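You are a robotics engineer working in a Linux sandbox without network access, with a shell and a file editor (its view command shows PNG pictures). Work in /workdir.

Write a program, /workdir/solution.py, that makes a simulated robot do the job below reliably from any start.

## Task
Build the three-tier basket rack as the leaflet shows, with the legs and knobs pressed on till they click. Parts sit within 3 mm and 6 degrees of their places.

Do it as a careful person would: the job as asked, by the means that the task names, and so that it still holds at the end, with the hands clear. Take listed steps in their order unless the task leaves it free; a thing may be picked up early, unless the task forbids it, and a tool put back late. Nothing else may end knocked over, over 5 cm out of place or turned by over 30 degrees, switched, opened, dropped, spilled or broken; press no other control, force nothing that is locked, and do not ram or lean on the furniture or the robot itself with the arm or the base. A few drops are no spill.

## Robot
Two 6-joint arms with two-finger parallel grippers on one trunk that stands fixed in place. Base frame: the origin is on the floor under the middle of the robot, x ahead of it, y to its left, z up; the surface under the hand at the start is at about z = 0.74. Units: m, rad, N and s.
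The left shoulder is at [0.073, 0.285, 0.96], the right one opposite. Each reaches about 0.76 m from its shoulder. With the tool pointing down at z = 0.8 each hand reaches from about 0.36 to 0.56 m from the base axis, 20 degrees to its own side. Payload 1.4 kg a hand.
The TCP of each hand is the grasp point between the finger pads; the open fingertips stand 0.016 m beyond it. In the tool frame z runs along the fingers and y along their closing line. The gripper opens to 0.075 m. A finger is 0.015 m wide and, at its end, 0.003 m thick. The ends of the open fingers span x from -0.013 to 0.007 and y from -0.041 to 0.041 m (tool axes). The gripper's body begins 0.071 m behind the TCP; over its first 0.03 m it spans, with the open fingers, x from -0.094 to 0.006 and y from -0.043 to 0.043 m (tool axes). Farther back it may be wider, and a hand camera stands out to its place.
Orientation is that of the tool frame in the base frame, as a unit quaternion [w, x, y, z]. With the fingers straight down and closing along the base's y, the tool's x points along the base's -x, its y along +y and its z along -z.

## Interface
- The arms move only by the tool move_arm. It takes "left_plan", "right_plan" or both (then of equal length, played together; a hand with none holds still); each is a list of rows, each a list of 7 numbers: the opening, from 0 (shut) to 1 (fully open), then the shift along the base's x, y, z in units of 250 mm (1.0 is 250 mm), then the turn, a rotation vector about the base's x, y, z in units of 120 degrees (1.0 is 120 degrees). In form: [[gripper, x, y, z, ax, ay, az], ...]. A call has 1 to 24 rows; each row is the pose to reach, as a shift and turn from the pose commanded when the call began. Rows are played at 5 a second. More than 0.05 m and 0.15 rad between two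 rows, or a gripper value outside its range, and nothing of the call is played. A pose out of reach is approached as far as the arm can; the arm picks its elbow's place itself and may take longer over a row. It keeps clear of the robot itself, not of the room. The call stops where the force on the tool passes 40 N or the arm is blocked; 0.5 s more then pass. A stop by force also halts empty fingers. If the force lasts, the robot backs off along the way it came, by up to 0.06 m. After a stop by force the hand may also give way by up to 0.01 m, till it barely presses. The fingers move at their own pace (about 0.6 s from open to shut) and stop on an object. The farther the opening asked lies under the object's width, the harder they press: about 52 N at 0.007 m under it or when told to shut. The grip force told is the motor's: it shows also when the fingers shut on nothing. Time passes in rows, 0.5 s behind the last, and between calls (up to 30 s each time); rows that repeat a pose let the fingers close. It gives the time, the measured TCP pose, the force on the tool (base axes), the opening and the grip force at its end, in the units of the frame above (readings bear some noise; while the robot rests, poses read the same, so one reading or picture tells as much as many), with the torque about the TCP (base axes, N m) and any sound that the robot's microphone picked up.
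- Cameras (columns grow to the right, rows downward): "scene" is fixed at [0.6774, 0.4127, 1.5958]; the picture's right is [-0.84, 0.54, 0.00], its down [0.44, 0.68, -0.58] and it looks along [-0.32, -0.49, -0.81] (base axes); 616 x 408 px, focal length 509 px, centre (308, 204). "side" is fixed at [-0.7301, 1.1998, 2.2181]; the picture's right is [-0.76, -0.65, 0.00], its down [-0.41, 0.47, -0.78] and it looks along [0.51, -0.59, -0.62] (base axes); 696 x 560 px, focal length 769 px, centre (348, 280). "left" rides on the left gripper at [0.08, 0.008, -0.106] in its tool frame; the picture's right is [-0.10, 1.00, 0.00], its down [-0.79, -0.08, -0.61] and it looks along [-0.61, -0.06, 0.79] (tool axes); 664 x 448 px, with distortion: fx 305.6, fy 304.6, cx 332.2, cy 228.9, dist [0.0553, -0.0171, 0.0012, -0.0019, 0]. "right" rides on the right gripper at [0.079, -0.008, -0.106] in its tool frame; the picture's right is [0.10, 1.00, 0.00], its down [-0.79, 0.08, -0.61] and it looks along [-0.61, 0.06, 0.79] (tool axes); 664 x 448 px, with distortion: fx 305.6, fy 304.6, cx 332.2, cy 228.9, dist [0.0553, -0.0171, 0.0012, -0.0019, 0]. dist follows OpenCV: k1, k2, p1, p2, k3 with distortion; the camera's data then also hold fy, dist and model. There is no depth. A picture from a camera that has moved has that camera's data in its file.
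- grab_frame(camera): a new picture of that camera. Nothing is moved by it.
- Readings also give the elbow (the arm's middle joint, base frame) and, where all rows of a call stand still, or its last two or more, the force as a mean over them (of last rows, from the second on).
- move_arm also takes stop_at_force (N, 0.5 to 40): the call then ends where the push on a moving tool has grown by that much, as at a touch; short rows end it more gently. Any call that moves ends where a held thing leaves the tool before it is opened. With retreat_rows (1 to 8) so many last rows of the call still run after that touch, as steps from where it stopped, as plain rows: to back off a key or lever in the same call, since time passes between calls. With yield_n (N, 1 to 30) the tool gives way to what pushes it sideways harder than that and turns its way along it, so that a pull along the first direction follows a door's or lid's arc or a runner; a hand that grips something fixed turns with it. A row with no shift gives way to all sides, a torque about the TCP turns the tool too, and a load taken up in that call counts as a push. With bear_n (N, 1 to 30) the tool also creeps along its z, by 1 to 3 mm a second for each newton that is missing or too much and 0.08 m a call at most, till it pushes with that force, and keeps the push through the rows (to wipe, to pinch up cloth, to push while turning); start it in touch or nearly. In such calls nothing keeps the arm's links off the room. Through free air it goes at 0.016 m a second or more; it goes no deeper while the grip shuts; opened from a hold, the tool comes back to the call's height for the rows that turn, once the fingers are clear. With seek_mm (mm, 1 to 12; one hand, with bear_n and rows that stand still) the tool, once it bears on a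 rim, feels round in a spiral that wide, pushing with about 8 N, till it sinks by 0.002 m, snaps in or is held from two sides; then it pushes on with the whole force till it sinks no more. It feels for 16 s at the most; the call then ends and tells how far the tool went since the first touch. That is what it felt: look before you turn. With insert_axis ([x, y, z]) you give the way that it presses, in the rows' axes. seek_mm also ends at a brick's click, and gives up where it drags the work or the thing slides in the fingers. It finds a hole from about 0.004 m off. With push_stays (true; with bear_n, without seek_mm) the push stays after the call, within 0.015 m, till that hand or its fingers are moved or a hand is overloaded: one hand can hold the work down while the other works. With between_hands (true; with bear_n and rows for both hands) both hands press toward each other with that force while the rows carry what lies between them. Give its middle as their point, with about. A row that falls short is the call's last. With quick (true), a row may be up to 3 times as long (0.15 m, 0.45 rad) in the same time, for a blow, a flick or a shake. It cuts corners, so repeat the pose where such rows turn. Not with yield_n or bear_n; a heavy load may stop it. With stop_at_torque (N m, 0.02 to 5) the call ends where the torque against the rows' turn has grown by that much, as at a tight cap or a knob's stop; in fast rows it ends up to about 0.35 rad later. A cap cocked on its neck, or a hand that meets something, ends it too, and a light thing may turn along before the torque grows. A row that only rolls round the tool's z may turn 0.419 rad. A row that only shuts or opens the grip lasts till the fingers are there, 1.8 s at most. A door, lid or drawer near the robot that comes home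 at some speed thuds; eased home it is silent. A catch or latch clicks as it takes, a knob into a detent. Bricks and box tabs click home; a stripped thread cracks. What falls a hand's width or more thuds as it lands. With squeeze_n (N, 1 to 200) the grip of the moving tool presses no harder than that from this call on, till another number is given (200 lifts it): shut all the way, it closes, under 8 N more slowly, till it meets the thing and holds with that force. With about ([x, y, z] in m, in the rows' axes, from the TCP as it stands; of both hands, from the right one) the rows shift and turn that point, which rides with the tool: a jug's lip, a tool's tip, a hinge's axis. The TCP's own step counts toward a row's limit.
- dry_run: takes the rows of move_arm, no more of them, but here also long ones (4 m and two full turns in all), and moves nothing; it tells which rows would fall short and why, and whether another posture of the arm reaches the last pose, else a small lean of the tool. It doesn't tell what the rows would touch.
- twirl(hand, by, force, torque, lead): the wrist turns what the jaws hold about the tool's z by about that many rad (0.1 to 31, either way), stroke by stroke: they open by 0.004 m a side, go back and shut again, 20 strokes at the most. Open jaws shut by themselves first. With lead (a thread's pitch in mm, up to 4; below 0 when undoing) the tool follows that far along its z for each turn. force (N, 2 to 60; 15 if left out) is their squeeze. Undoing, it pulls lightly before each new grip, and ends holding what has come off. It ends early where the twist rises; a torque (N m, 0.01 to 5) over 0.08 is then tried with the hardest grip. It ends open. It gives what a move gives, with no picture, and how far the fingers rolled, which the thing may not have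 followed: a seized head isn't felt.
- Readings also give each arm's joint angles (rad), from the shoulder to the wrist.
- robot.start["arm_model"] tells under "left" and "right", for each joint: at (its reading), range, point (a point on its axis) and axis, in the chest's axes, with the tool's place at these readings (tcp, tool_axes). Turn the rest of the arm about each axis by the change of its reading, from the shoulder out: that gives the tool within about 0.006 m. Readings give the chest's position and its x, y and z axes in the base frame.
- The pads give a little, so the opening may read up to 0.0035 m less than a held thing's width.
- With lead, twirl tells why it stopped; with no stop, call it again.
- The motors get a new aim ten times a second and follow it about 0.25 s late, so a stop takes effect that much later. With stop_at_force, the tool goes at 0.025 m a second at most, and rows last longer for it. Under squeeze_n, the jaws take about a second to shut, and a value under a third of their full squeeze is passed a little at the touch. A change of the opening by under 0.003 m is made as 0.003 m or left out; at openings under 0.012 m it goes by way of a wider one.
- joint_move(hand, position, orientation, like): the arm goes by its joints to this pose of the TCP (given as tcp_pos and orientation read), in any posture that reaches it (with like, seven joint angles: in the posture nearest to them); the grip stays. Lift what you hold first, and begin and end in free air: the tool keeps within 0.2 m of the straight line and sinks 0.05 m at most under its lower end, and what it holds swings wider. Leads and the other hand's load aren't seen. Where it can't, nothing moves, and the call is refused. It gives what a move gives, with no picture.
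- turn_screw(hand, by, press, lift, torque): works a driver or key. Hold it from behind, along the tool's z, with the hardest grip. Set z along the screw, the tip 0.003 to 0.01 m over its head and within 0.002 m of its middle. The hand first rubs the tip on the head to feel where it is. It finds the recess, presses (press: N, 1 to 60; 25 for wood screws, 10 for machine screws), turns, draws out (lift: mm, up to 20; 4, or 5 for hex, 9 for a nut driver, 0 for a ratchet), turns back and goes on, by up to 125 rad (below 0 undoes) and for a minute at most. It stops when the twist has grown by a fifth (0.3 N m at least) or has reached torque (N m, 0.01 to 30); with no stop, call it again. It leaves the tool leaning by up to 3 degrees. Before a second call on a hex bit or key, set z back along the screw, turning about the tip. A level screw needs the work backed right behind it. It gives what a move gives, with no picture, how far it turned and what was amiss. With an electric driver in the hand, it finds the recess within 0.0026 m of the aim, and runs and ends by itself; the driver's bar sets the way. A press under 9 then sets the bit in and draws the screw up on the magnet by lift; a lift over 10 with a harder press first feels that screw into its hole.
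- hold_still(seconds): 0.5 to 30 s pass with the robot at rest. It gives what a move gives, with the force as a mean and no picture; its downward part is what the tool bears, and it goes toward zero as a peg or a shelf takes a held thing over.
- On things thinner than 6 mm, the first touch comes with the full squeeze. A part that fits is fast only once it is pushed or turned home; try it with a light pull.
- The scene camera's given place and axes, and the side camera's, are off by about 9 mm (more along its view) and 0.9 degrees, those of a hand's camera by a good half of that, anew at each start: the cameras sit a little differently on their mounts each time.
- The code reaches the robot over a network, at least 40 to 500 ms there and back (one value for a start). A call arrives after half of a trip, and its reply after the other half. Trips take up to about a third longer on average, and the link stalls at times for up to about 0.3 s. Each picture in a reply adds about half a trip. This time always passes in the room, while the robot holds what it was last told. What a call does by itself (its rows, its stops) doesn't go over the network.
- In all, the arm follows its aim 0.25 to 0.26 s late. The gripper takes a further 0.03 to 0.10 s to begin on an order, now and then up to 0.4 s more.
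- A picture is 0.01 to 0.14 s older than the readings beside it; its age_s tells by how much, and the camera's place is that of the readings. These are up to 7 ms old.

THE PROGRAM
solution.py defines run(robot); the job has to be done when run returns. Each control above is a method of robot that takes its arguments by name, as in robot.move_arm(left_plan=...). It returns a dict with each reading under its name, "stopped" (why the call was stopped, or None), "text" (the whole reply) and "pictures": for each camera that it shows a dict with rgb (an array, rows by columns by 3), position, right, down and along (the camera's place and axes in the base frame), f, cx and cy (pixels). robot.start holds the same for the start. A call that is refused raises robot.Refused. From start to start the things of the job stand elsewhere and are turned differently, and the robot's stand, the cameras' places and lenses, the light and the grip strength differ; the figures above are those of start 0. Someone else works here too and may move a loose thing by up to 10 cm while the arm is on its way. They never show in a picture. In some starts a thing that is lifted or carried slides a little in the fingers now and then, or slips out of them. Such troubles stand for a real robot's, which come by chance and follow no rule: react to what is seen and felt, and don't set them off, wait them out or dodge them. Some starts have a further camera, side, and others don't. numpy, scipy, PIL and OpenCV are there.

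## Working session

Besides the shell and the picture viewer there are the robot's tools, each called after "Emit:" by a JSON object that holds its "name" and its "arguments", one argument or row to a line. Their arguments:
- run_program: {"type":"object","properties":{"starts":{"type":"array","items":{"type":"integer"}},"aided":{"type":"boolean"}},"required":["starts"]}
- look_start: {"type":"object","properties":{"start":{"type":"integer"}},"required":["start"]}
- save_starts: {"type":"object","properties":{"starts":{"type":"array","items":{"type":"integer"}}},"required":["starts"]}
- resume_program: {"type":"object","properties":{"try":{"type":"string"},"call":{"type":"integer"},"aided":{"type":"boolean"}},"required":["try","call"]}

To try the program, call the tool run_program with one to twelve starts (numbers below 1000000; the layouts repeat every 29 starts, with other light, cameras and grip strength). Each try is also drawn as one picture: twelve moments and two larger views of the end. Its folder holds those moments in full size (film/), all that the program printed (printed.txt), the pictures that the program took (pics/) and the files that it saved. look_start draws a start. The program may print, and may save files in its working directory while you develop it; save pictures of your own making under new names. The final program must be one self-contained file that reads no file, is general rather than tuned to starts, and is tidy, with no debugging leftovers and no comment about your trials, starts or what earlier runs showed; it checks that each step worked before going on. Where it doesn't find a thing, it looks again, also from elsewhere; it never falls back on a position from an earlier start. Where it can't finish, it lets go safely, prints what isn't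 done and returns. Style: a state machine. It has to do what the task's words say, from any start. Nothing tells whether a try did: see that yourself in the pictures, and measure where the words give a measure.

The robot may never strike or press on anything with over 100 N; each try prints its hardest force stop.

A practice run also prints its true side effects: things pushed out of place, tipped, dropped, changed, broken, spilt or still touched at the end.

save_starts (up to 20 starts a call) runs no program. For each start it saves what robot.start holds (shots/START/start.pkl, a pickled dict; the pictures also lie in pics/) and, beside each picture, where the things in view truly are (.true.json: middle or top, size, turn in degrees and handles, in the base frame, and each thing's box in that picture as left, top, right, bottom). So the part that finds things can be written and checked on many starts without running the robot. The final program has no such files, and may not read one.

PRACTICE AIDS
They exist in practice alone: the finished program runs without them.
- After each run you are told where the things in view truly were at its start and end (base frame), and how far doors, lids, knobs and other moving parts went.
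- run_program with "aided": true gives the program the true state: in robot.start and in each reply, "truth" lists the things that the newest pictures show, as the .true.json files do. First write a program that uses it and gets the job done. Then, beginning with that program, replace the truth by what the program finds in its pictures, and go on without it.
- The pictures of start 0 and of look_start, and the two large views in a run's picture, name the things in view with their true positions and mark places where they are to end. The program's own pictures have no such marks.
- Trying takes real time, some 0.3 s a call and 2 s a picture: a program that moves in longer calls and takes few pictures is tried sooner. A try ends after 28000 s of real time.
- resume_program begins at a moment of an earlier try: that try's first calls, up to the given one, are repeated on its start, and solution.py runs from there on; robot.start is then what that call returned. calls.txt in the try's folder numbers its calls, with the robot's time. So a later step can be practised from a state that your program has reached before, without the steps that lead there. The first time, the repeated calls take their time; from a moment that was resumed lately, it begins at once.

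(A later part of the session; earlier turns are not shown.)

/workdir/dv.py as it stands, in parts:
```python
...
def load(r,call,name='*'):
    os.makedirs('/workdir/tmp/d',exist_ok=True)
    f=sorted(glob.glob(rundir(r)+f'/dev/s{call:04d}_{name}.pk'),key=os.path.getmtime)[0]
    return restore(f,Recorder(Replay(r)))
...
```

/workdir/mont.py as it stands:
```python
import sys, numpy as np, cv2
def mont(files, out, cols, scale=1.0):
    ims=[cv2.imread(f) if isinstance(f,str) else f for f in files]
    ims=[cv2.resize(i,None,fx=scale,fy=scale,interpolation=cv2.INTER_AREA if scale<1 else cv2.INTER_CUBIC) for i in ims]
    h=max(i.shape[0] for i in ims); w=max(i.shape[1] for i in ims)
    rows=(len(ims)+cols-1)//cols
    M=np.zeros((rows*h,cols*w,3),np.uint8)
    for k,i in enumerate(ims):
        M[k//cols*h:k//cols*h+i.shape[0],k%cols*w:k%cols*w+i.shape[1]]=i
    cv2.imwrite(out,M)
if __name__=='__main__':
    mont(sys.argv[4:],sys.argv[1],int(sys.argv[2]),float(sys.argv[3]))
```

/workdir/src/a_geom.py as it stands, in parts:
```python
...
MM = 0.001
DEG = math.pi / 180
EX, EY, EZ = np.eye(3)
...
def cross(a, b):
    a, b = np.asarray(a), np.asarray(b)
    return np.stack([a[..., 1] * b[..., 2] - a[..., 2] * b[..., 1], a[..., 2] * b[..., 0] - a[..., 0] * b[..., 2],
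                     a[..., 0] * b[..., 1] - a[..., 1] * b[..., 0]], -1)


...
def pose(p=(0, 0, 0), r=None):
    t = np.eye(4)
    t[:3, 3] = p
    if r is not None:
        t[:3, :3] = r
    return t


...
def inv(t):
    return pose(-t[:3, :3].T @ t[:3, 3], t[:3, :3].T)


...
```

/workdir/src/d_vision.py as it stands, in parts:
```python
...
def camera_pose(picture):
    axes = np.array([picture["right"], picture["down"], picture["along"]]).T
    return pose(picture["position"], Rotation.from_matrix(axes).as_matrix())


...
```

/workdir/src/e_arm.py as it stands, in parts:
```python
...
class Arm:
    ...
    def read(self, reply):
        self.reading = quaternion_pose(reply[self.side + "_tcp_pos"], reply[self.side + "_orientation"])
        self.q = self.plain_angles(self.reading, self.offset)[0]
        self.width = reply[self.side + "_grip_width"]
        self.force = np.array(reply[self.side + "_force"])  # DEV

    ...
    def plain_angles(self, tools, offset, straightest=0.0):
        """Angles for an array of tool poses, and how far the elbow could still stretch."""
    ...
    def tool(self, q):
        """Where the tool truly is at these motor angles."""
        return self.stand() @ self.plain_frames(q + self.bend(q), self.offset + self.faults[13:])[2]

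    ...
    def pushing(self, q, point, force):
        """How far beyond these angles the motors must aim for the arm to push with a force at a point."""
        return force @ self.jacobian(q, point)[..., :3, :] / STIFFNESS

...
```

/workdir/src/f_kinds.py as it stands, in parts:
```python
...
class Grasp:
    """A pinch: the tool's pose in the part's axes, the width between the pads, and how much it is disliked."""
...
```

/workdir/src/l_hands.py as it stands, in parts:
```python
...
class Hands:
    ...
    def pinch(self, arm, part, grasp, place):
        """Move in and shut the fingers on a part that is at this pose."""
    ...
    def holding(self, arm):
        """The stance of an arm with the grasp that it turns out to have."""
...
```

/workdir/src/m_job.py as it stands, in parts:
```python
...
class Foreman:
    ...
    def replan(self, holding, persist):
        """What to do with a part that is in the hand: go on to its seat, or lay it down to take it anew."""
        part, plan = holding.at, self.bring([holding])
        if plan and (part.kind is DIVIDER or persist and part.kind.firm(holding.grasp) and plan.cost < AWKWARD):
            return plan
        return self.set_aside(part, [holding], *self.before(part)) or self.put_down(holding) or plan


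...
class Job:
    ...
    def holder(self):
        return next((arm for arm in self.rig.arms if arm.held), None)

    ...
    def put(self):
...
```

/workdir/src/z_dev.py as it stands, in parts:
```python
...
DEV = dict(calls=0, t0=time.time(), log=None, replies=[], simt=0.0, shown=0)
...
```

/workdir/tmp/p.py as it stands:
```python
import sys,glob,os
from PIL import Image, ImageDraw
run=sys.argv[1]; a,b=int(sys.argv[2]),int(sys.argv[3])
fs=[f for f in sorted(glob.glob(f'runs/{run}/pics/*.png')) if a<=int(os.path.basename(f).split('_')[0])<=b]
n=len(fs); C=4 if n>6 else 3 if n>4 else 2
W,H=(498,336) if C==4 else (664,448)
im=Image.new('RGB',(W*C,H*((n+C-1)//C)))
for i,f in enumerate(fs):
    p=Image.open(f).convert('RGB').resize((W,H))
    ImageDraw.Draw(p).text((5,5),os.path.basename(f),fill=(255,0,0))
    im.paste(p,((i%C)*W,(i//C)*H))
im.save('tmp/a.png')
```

```bash
cd /workdir && ls -d runs/03*_start{168,139,110} 2>/dev/null; grep -n "PLAN\|plan" runs/032_start168/log.txt | head -40 | cut -c1-170; ls runs/032_start168/dev | grep _put | head -30 | tr '\n' ' '; sed -n 1,183p src/z_dev.py | grep -n "def \|class "
```

```text
runs/032_start168
14:[31 84s 31c] PLAN black knob r c0.5 at[ 485. -188.  762.] tilt0 ->  spot r c0.5 at[ 465. -284.  762.] tilt0 grasp [-2.  0. 22.] [ 0.  0. -1.]
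26:[44 112s 33c] PLAN RAKE leg [635.  62.] r c4.8 at[649.  71. 757.] tilt47 roll-66 pull35 beyond26
34:[48 121s 41c] PLAN white leg l c0.8 at[524.  62. 759.] tilt18 ->  spot l c0.8 at[485. 106. 759.] tilt18 grasp [-10.   0.  13.] [0.95 0.   0.31]
47:[62 155s 51c] PLAN RAKE leg [631.  64.] l c3.3 at[649.  57. 758.] tilt29 roll95 pull60 beyond26
58:[74 193s 58c] PLAN red basket r c0.5 at[ 591. -292.  772.] tilt18 ->  spot r c0.6 at[ 550. -376.  772.] tilt18 grasp [93.  2. 32.] [ 0.   -0.31 -0.95]
72:[89 225s 63c] PLAN RAKE knob [ 741. -162.] r c3.9 at[ 758. -158.  756.] tilt50 roll98 pull60 beyond28
82:[102 260s 66c] PLAN RAKE leg [729.  73.] l c5.3 at[709. 107. 757.] tilt47 roll68 pull60 beyond32
93:[115 292s 72c] PLAN yellow basket l c0.5 at[497. 245. 773.] tilt0 ->  spot l c0.5 at[530. 319. 773.] tilt0 grasp [93.  2. 33.] [ 0.  0. -1.]
107:[129 318s 74c] PLAN RAKE leg [723.  30.] l c5.6 at[694.   9. 757.] tilt44 roll-100 pull60 beyond32
117:[141 347s 81c] PLAN RAKE leg [728.  57.] l c5.2 at[702.  88. 757.] tilt44 roll-96 pull60 beyond32
132:[155 387s 89c] PLAN black knob r c1.1 at[ 690. -174.  758.] tilt45 ->  spot r c1.2 at[ 399. -270.  758.] tilt45 grasp [-9.  0. 18.] [ 0.71  0.   -0.71]
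146:[169 422s 99c] PLAN black knob r c0.5 at[ 356. -164.  762.] tilt0 ->  spot r c0.5 at[ 530. -263.  762.] tilt0 grasp [-2.  0. 22.] [ 0.  0. -1.]
160:[181 450s 104c] PLAN RAKE leg [734.  37.] l c5.8 at[734.  37. 763.] tilt56 roll-99 pull16 beyond11
173:[197 489s 111c] PLAN RAKE leg [730.  41.] l c5.4 at[730.  41. 755.] tilt53 roll-98 pull16 beyond11
183:[209 517s 115c] PLAN RAKE leg [721.  52.] l c4.2 at[725.  51. 756.] tilt50 roll-98 pull60 beyond14
193:[220 542s 120c] PLAN RAKE leg [680.  75.] l c4.2 at[697.  69. 757.] tilt38 roll-98 pull35 beyond26
204:[232 572s 128c] PLAN white leg l c1.4 at[598.  81. 760.] tilt13 ->  spot l c0.7 at[459. 236. 760.] tilt9 grasp [-11.   0.  40.] [ 0.99  0.   -0.16]
218:[246 599s 133c] PLAN RAKE leg [663.  83.] l c3.5 at[681.  77. 758.] tilt35 roll95 pull60 beyond26
226:[253 619s 137c] PLAN blue cup l c0.3 at[401. -21. 767.] tilt9 ->  spot l c0.2 at[516. 177. 767.] tilt9 grasp [ 0.  0. 27.] [ 0.   -0.16 -0.99]
241:[269 651s 142c] PLAN green basket r c0.5 at[473. -68. 772.] tilt9 ->  spot r c0.4 at[427.  17. 772.] tilt9 grasp [93.  2. 32.] [ 0.   -0.16 -0.99]
255:[285 683s 150c] PLAN white leg l c1.5 at[618. 103. 760.] tilt13 ->  spot l c1.6 at[582.  55. 760.] tilt13 grasp [-11.   0.  49.] [ 0.99  0.   -0.16]
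275:[310 740s 157c] PLAN RAKE leg [751. -78.] r c5.3 at[761. -75. 761.] tilt62 roll89 pull35 beyond22
290:[330 789s 162c] PLAN RAKE leg [735. -76.] r c4.2 at[739. -75. 756.] tilt50 roll98 pull60 beyond14
295:[338 808s 164c] PLAN RAKE leg [700. -78.] r c3.7 at[717. -72. 757.] tilt44 roll-96 pull60 beyond27
303:[348 836s 167c] PLAN RAKE leg [674. -84.] r c3.5 at[693. -77. 758.] tilt35 roll-95 pull60 beyond27
312:[359 862s 171c] PLAN RAKE leg [640. -90.] r c3.3 at[660. -83. 758.] tilt26 roll-95 pull60 beyond27
320:[370 886s 174c] PLAN white divider r c0.3 at[ 415. -416.  784.] tilt9 ->  SEAT r c0.3 at[428. -74. 782.] tilt9 grasp [ 2.  0. 36.] [-0.16  0.   -0.99]
350:[396 938s 181c] PLAN white leg l c0.7 at[423.  73. 760.] tilt0 -> pass l c0.2 at[389.  58. 839.] tilt38 r c0.6 at[391.  18. 857.] tilt54 -> SEAT r c0.3 at[490.  15. 8
384:[425 1004s 188c] PLAN white leg r c1.1 at[ 600. -116.  760.] tilt27 ->  SEAT r c1.2 at[ 483. -167.  834.] tilt63 grasp [-11.   0.  52.] [ 0.89  0.   -0.45]
410:[444 1047s 195c] PLAN white leg l c1.2 at[579.  50. 760.] tilt27 ->  SEAT l c1.2 at[ 363. -156.  825.] tilt63 grasp [-11.   0.  43.] [ 0.89  0.   -0.45]
432:[461 1091s 200c] PLAN white leg r c1.2 at[ 562. -159.  760.] tilt27 ->  SEAT r c1.4 at[365.   9. 803.] tilt63 grasp [-11.   0.  21.] [ 0.89  0.   -0.45]
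462:[482 1138s 205c] PLAN yellow basket l c0.6 at[529. 319. 772.] tilt18 ->  SEAT l c0.5 at[428.  18. 873.] tilt18 grasp [93.  2. 32.] [ 0.   -0.31 -0.95]
492:[509 1186s 209c] PLAN white divider r c0.4 at[ 451. -419.  784.] tilt18 ->  SEAT r c0.3 at[428. -74. 883.] tilt18 grasp [ 2.  0. 36.] [-0.31  0.   -0.95]
522:[536 1238s 214c] PLAN white leg l c0.6 at[462. 257. 760.] tilt0 -> pass l c0.3 at[363. 133. 870.] tilt39 r c0.5 at[342. 111. 879.] tilt52 -> SEAT r c0.2 at[ 488. -165
551:[565 1303s 219c] PLAN white leg l c0.7 at[417. 306. 760.] tilt0 -> pass l c0.4 at[327. 159. 858.] tilt47 r c0.5 at[312. 121. 874.] tilt78 -> SEAT r c0.4 at[491.  13. 
590:[598 1373s 224c] PLAN white leg l c0.7 at[481. 106. 760.] tilt0 -> pass l c0.3 at[348. 143. 859.] tilt56 r c0.5 at[365. 115. 888.] tilt38 -> SEAT r c0.2 at[ 369. -163
617:[623 1428s 228c] PLAN white leg r c1.0 at[355.  76. 760.] tilt10 -> pass r c0.2 at[329.  97. 864.] tilt50 l c0.7 at[340. 134. 884.] tilt60 -> SEAT l c0.2 at[370.  16.
648:[649 1482s 232c] PLAN red basket r c0.6 at[ 552. -371.  772.] tilt18 ->  SEAT r c0.7 at[ 426. -168.  975.] tilt18 grasp [93. -3. 32.] [ 0.    0.31 -0.95]
672:[672 1525s 238c] PLAN white divider r c0.6 at[ 488. -417.  783.] tilt27 ->  SEAT r c0.6 at[427. -76. 984.] tilt27 grasp [ 3.  0. 35.] [-0.45  0.   -0.89]
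710:[702 1588s 242c] PLAN black knob r c0.7 at[ 531. -262.  760.] tilt27 ->  SEAT r c0.7 at[ 483. -168. 1005.] tilt27 grasp [-7.  0. 20.] [ 0.45  0.   -0.89]
s0037_put.pk s0055_put.pk s0082_put.pk s0122_put.pk s0162_put.pk s0174_put.pk s0239_put.pk s0262_put.pk s0277_put.pk s0295_put.pk s0377_put.pk s0413_put.pk s0431_put.pk s0450_put.pk s0467_put.pk s0490_put.pk s0516_put.pk s0554_put.pk s0583_put.pk s0613_put.pk s0637_put.pk s0657_put.pk s0678_put.pk s0708_put.pk s0723_put.pk s0739_put.pk s0756_put.pk s0776_put.pk s0794_put.pk s0810_put.pk 10:def log(*a):
18:def describe(plan):
19:    def one(s):
31:def drawn(v, bodies, s=1.5, others=()):
40:def show(view, bodies, others=()):
46:def constants():
53:class Saver(pickle.Pickler):
54:    def persistent_id(self, obj):
65:class Loader(pickle.Unpickler):
66:    def persistent_load(self, pid):
75:def checkpoint(job, state):
85:def restore(path, robot):
94:class Recorder:
95:    def __init__(self, robot):
99:    def __getattr__(self, name):
100:        def call(**kw):
118:def force_drags(stages):
121:    def plan(self):
141:def force_divider(mode):
144:    def bring(self, takes):
160:def run(robot):
```

```bash
cd /workdir && ls runs/035_start198/pics/*.png | xargs -n1 basename | tail -95 | tr '\n' ' '
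```

```text
523_left.png 530_left.png 532_right.png 539_right.png 541_right.png 544_right.png 551_left.png 561_left.png 566_left.png 568_left.png 574_left.png 576_left.png 578_left.png 580_left.png 583_left.png 592_right.png 597_right.png 600_right.png 603_left.png 611_left.png 612_left.png 614_left.png 617_left.png 619_left.png 623_left.png 626_left.png 629_right.png 635_right.png 639_left.png 642_right.png 644_right.png 646_right.png 653_right.png 657_right.png 661_right.png 666_right.png 668_right.png 671_right.png 678_left.png 683_left.png 685_left.png 688_left.png 695_right.png 700_right.png 702_right.png 704_right.png 706_right.png 709_right.png 715_right.png 718_right.png 723_right.png 728_left.png 733_left.png 735_left.png 737_left.png 739_left.png 742_left.png 748_right.png 754_right.png 756_right.png 758_right.png 760_right.png 763_right.png 770_right.png 773_right.png 778_right.png 780_right.png 786_right.png 788_right.png 790_right.png 792_right.png 795_right.png 801_right.png 804_right.png 810_right.png 814_left.png 820_left.png 822_left.png 824_left.png 827_left.png 834_left.png 839_left.png 841_left.png 843_left.png 846_left.png 849_left.png 852_left.png 858_left.png 863_left.png 868_right.png 874_right.png 876_right.png 878_right.png 881_right.png 884_right.png 
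```

```bash
cd /workdir && cat > tmp/r3.py <<'E'
exec(open('dv.py').read())
import io
job,state=load('032_start168',467,'put')
DEV['log']=io.StringIO()
arm=job.holder(); part=arm.held; F=job.foreman
print(arm.side, arm.grasp.tool[:3,3])
def trial(x,z,th):
    t=th*DEG; zz=np.array([math.sin(t),0,-math.cos(t)]); y=arm.grasp.tool[:3,1].round()
    g=Grasp(pose(np.array([x,0,z])*MM,np.stack([cross(y,zz),y,zz],1)),0.02,0)
    arm.grasp=g; arm.pinch.place=np.eye(4); part.place=inv(g.tool)
    t0=time.time(); p=F.replan(job.hands.holding(arm),True)
    print((x,z,th),None if not p else (p.put.at.parent is not None, bool(p.give), p.put.at.drop, round(p.put.place[2,2],2)),f'{time.time()-t0:.1f}s')
for a in [(-10.5,17.2,63),(4.5,25.2,57),(4.5,25.2,60),(4.5,25.2,63),(4.5,25.2,66),(-12.9,27.4,64),(8,25,63),(12,30,63),(0,20,20),(5,15,100),(10,10,40),(10,10,15)]: trial(*a)
E
python3 tmp/r3.py
```

```text
right [-0.01  0.    0.02]
(-10.5, 17.2, 63) (True, False, 0.0, np.float64(1.0)) 0.2s
(4.5, 25.2, 57) (True, False, 0.0, np.float64(1.0)) 0.2s
(4.5, 25.2, 60) (True, False, 0.0, np.float64(1.0)) 0.2s
(4.5, 25.2, 63) (True, False, 0.0, np.float64(1.0)) 0.2s
(4.5, 25.2, 66) (False, False, 0.015, np.float64(0.0)) 1.2s
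(-12.9, 27.4, 64) (False, False, 0.0, np.float64(0.0)) 0.9s
(8, 25, 63) (True, False, 0.0, np.float64(1.0)) 0.2s
(12, 30, 63) (True, False, 0.0, np.float64(1.0)) 0.2s
(0, 20, 20) (True, False, 0.0, np.float64(1.0)) 0.2s
(5, 15, 100) (True, True, 0.0, np.float64(1.0)) 0.3s
(10, 10, 40) (False, False, 0.015, np.float64(1.0)) 1.6s
(10, 10, 15) (False, False, 0.015, np.float64(1.0)) 1.5s
```

```bash
cd /workdir && python3 tmp/p.py 035_start198 748 863
```

```text
(no output)
```

View /workdir/tmp/a.png

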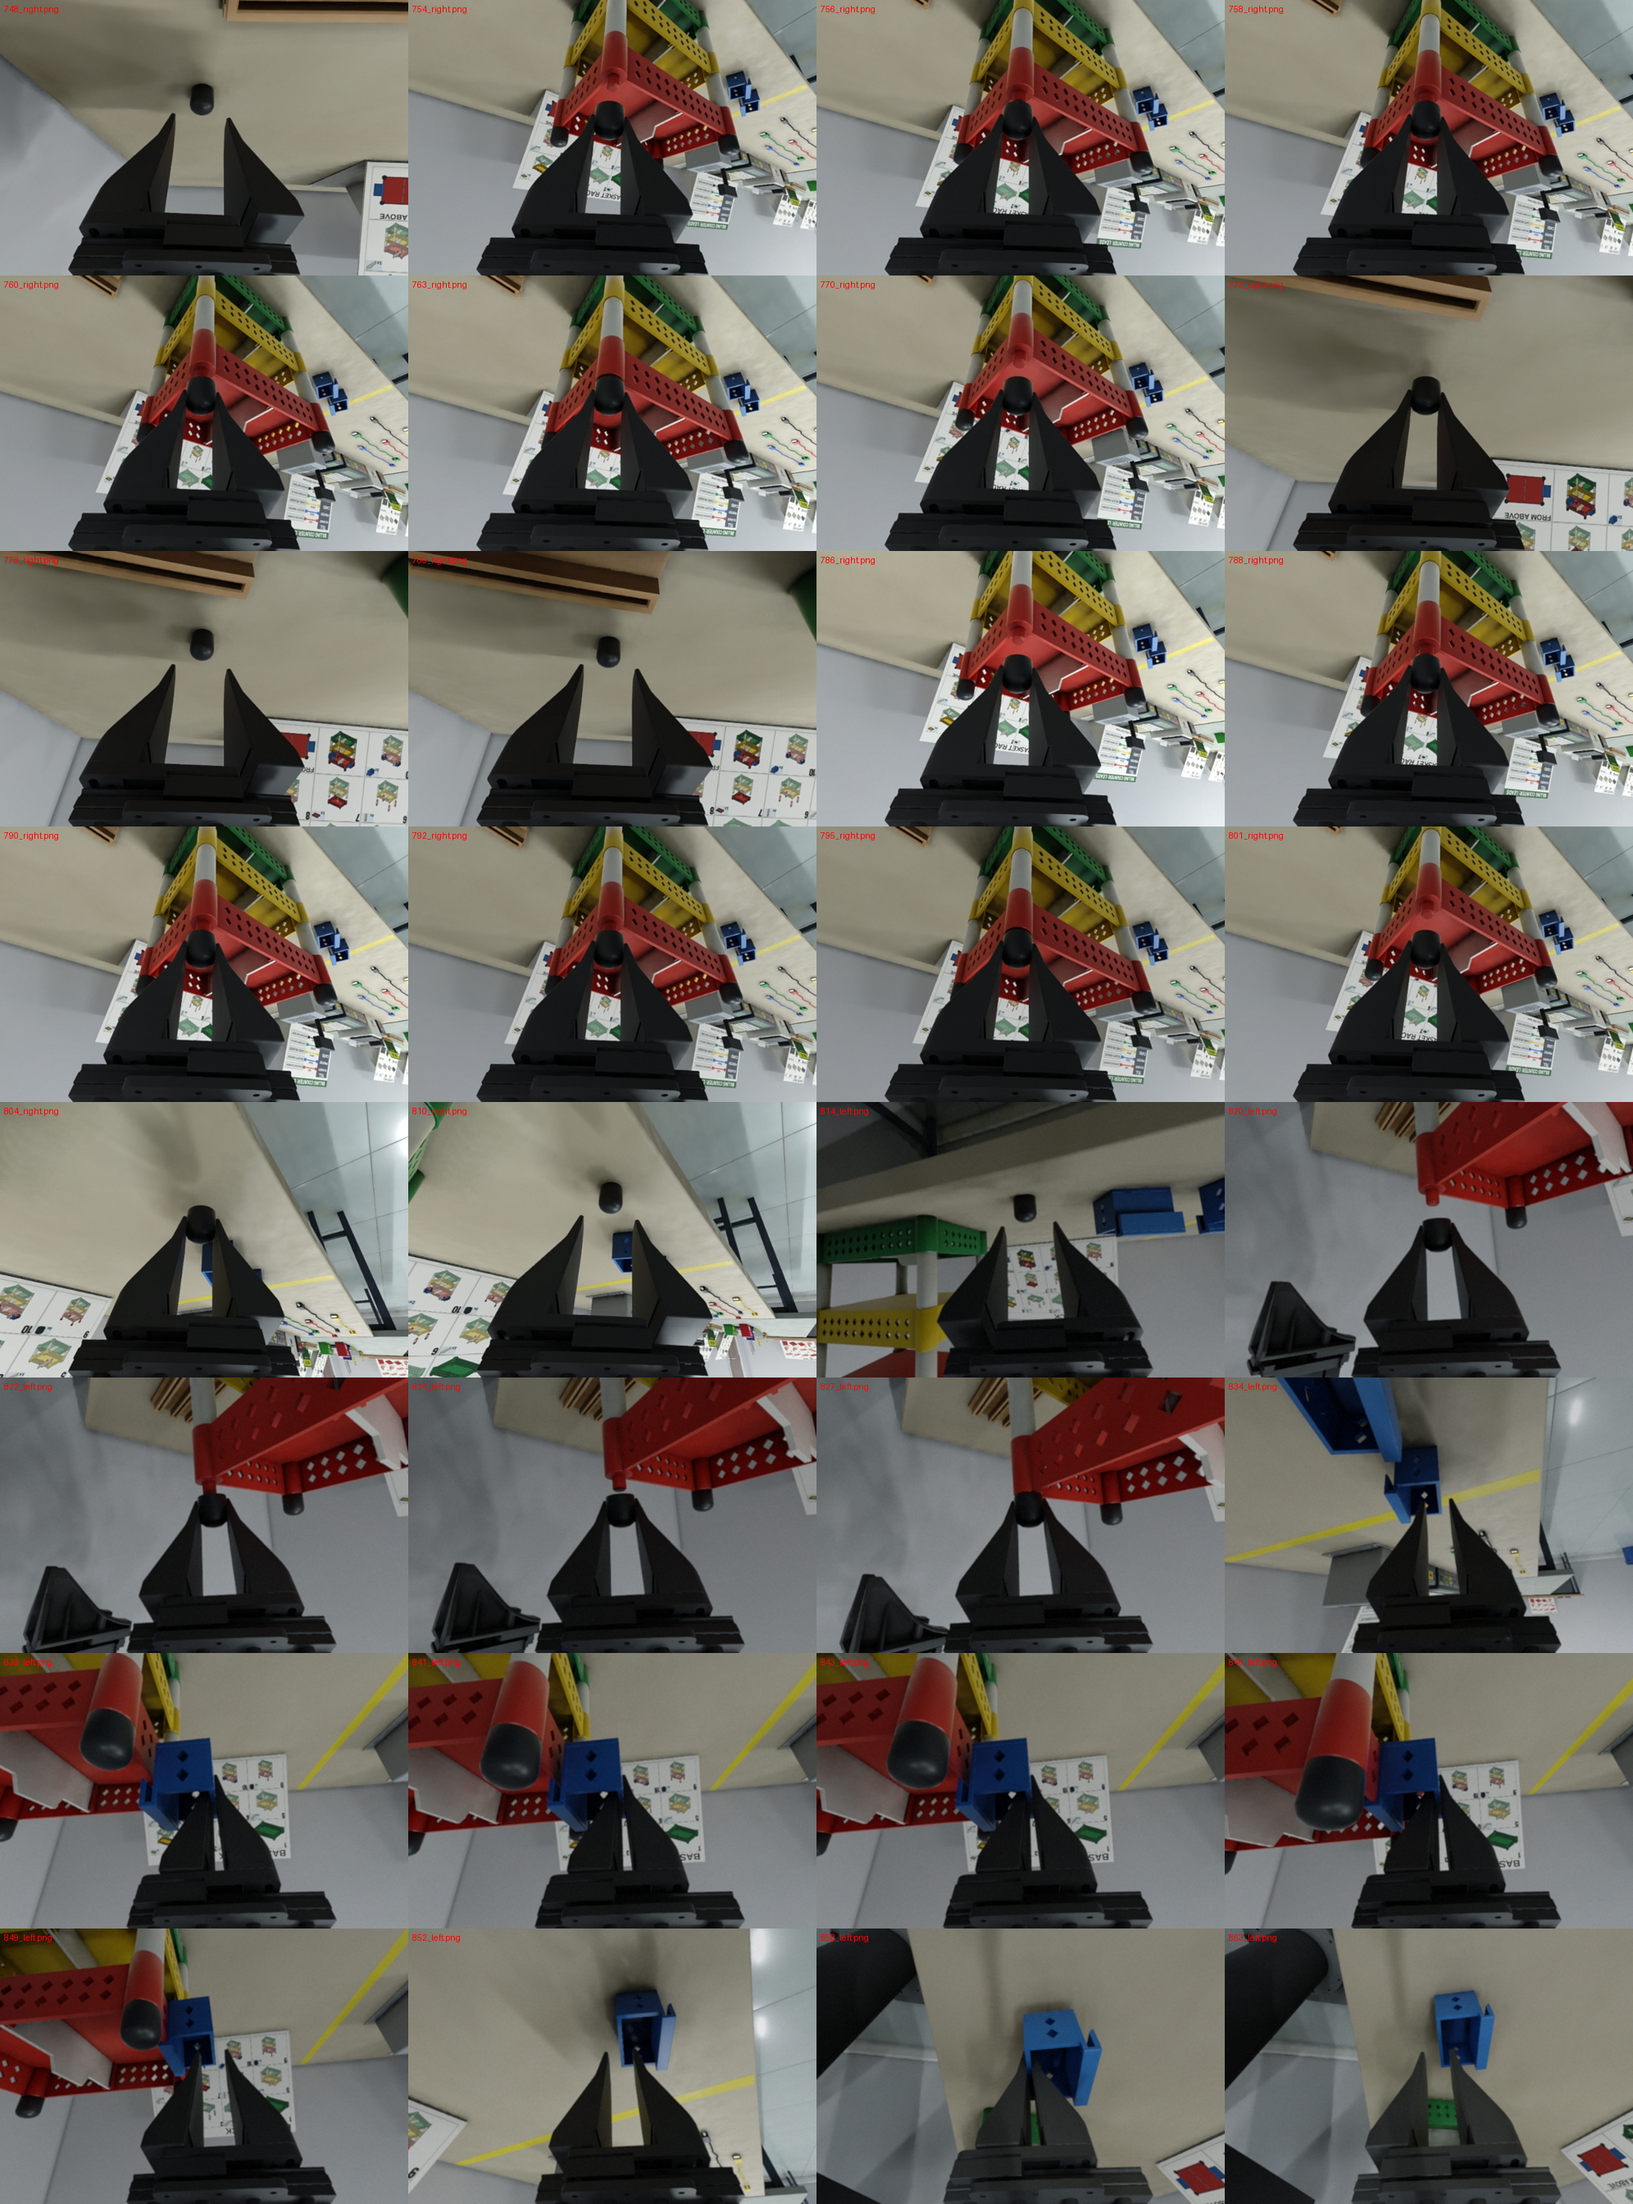

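```bash
cd /workdir && cat > tmp/r4.py <<'E'
exec(open('tmp/r3.py').read().split("for a in [")[0])
for a in [(5.5,25,66),(7,25,66),(7,25,70),(10,25,66),(4.5,15,66),(4.5,25,75)]: trial(*a)
import json
exec(open('tmp/r197.py').read().split("def pict")[0])
print(arm.limits.round(2))
for n in (709,763,795):
    p=json.load(open(f'runs/035_start198/pics/{n}_right.json'))
    rd=camera_pose(p)@inv(nom); q=arm.plain_angles(rd,arm.offset)[0]
    print(n,(rd[:3,3]*1e3).round(),q.round(2),round(np.degrees(np.arccos(-rd[2,2]))),[ (q+arm.pushing(q,rd[:3,3],-f*EZ)).round(2) for f in (23,31)])
E
python3 tmp/r4.py; grep -h "pressed" runs/03[1-4]_start*/log.txt | awk '{print $5,$6}' | sort | uniq -c; grep -l "doesn't click" runs/0{29,3[0-4]}*/log.txt
```

```text
right [-0.01  0.    0.02]
(5.5, 25, 66) (False, False, 0.015, np.float64(0.0)) 1.2s
(7, 25, 66) (False, False, 0.015, np.float64(-0.05)) 1.7s
(7, 25, 70) (False, False, 0.015, np.float64(-0.12)) 1.7s
(10, 25, 66) None 1.7s
(4.5, 15, 66) (False, False, 0.015, np.float64(0.0)) 1.2s
(4.5, 25, 75) (False, False, 0.015, np.float64(0.0)) 1.2s
[[-2.58  3.02]
 [-1.54  2.06]
 [ 0.11  2.81]
 [-1.3   1.78]
 [-1.54  1.54]
 [-2.06  2.06]]
709 [ 391. -139. 1009.] [ 0.45  0.19  1.26  1.32 -0.03 -0.1 ] 21 [array([ 0.45,  0.29,  1.34,  1.42, -0.03, -0.1 ]), array([ 0.45,  0.33,  1.37,  1.46, -0.03, -0.1 ])]
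763 [ 393. -137. 1010.] [ 0.45  0.22  1.23  1.34 -0.02 -0.09] 21 [array([ 0.45,  0.32,  1.31,  1.44, -0.02, -0.09]), array([ 0.45,  0.35,  1.34,  1.48, -0.02, -0.09])]
795 [ 391. -138. 1009.] [ 0.45  0.19  1.26  1.31 -0.03 -0.09] 22 [array([ 0.45,  0.29,  1.35,  1.42, -0.03, -0.09]), array([ 0.45,  0.33,  1.38,  1.46, -0.02, -0.09])]
     56 19 0
    520 19 1
      9 23 0
     46 23 1
      4 27 0
      4 27 1
      1 31 0
runs/034_start177/log.txt
```

```bash
cd /workdir && grep -n -B22 -A26 "doesn't click" runs/034_start177/log.txt | grep -v "sag\| rack " | cut -c1-190; grep -h -B12 "pressed 27" runs/03[1-3]_start*/log.txt | grep "pressed\|seen" | cut -c1-120; python3 - <<'E'
import cv2,numpy as np
ims=[cv2.resize(cv2.imread(f'/workdir/runs/035_start198/pics/{n}.png')[100:260,270:400],None,fx=2.4,fy=2.4,interpolation=cv2.INTER_CUBIC) for n in ('709_right','715_right','763_right','770_right','795_right','827_left')]
cv2.imwrite('/workdir/tmp/a.png',np.hstack(ims))
E
```

```text
497-[466 1257s 116c]   held knob shown 0.55 score 0.98 edges 0.97 [ 0.29 -0.07 -0.22  0.16 -1.1  -0.05]
499-[466 1257s 116c] aligned [ 0.81 -0.54 -1.31 -1.28 -1.06  0.  ]
501-[468 1261s 116c]   held knob shown 0.55 score 0.92 edges 0.86 [-0.07  0.01  0.77  0.01 -1.68 -0.01]
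503-[468 1261s 116c] aligned [ 1.73  0.53 -1.56 -1.36 -1.58  0.  ]
505-[470 1266s 116c]   held knob shown 0.54 score 0.97 edges 0.95 [ 0.31  0.04 -0.47  0.   -0.53 -0.01]
507-[470 1266s 117c] aligned [-0.5   0.67  0.75 -0.55 -0.55  0.  ]
508-[471 1269s 117c] down 0.0 [ 1.38 -1.61  2.96 -0.32 -0.39  0.  ] [ 5.6 -3.5  2. ]
509-[472 1272s 117c] nudged [ 1.35 -0.87  1.29 -0.33 -0.26  0.  ] [ 2.  -2.2  1.5]
511-[473 1272s 117c] seen [ 1.7  -1.89  1.19 -0.33 -0.23  0.  ]
512-[474 1276s 117c] pressed 19 0 [ 1.61 -2.46  0.58 -0.32 -0.24  0.  ]
513-[475 1279s 117c] pressed 23 0 [ 1.89 -1.67 -0.   -0.32 -0.21  0.  ]
514-[476 1283s 117c] pressed 27 0 [ 1.46 -2.86  0.56 -0.36 -0.34  0.  ]
515-[477 1286s 117c] pressed 31 0 [ 1.69 -2.51  0.47 -0.43 -0.19  0.  ]
517:[479 1290s 117c] PRINT the knob doesn't click
518-[479 1290s 117c] STATE recover
519-[479 1290s 117c] STATE decide
520-[479 1290s 118c] aside knob 3.8543815326444433
521-[479 1290s 118c] PLAN black knob l c0.0 at[ 413.   15. 1037.] tilt21 ->  spot l c0.3 at[313.  53. 762.] tilt21 grasp [-7.  0. 22.] [ 0.36  0.01 -0.93]
522-[479 1290s 118c] STATE put
524-[481 1298s 118c]   held knob shown 0.53 score 1.00 edges 1.00 [ 0.75  0.18 -1.95 -0.15  1.55 -0.01]
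525-[483 1303s 118c] laid [ 0.11 -0.1  -0.28  0.2   0.    0.  ]
526-[486 1306s 118c] focus knob shown 1.00 score 1.00 edges 1.00 [-1.16 -0.05 -0.    0.   -0.   -0.01] [ 0.    0.    1.36 -0.02  0.01  0.  ]
527-[486 1306s 118c] STATE decide
528-[486 1306s 119c] PLAN black knob r c0.7 at[313.  43. 760.] tilt27 ->  SEAT r c0.9 at[ 411.    9. 1005.] tilt27 grasp [-7.  0. 20.] [ 0.45  0.   -0.89]
529-[486 1306s 119c] STATE take
530-[490 1319s 120c] focus knob shown 1.00 score 1.00 edges 1.00 [ 2.88 -1.14 -0.    0.   -0.    0.02] [-0.    0.    0.76  0.01  0.05  0.  ]
531-[490 1319s 120c] restance [ 2.88 -1.14  0.    0.    0.    0.  ]
532-[491 1323s 120c] at grasp [-1.35 -1.77  0.39 -0.1  -0.26 -0.  ]
533-[492 1325s 120c] closed 20.9 21.6
534-[493 1326s 120c] STATE put
536-[496 1334s 120c]   held knob shown 0.54 score 0.90 edges 1.00 [-0.75  0.09  0.62  0.02  0.46 -0.04]
539-[498 1339s 120c]   held knob shown 0.52 score 0.86 edges 0.92 [ 0.15  0.01 -0.09  0.05 -0.46 -0.03]
541-[498 1339s 120c] aligned [ 0.22 -1.01  0.62  0.54 -0.85  0.  ]
543-[500 1343s 120c]   held knob shown 0.53 score 0.86 edges 0.95 [-0.34  0.01  0.08  0.03  1.35 -0.02]
[576 1373s 153c] seen [ 0.45  0.74  2.33  0.24 -0.43 -0.  ]
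[577 1376s 153c] pressed 19 0 [ 0.56  0.01  2.13  0.39 -0.5  -0.  ]
[578 1379s 153c] pressed 23 0 [ 1.38 -0.22  2.03  0.54 -0.57 -0.  ]
[579 1382s 153c] pressed 27 1 [ 1.11  0.04  0.25  0.49 -0.36 -0.  ]
[551 1486s 218c] seen [ 0.13  0.32  4.68  0.26 -0.6  -0.  ]
[552 1490s 218c] pressed 19 0 [ 0.2   0.15  3.8   0.39 -1.05 -0.  ]
[553 1492s 218c] pressed 23 0 [ 0.39 -0.24  3.31  0.4  -1.05 -0.  ]
[554 1495s 218c] pressed 27 1 [ 0.11  0.01  1.14  0.35 -0.81 -0.  ]
[347 790s 139c] seen [-3.42 -1.76  4.7   0.38 -0.6   0.  ]
[348 794s 139c] pressed 19 0 [-3.95 -1.23  4.    0.42 -0.7   0.  ]
[349 798s 139c] pressed 23 0 [-3.4  -2.88  3.91  0.38 -0.6   0.  ]
[350 802s 139c] pressed 27 0 [-4.03 -1.56  3.9   0.38 -0.71  0.  ]
[379 860s 144c] seen [-3.44 -1.68  4.82  0.41 -0.45  0.  ]
[380 864s 144c] pressed 19 0 [-3.56 -1.46  4.03  0.45 -0.55  0.  ]
[381 868s 144c] pressed 23 0 [-3.26 -1.91  3.84  0.51 -0.42  0.  ]
[382 872s 144c] pressed 27 0 [-4.22 -0.56  3.27  0.69 -0.62  0.  ]
[370 928s 108c] seen [-0.83 -0.05  2.08 -0.05 -0.13  0.  ]
[371 933s 108c] pressed 19 0 [-1.81  0.75  1.36 -0.14 -0.05  0.  ]
[372 938s 108c] pressed 23 0 [-0.92 -0.5   0.99 -0.08 -0.03  0.  ]
[373 943s 108c] pressed 27 0 [-1.81  0.9   1.16 -0.06 -0.13  0.  ]
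[572 1409s 138c] seen [ 1.42  1.14  1.65  0.42 -0.61 -0.  ]
[573 1413s 138c] pressed 19 0 [ 1.72  1.43  1.15  0.43 -0.6  -0.  ]
[574 1416s 138c] pressed 23 0 [ 1.96  1.05  0.84  0.47 -0.71 -0.  ]
[575 1419s 138c] pressed 27 1 [ 1.72  1.51 -0.25  0.43 -0.61 -0.  ]
```

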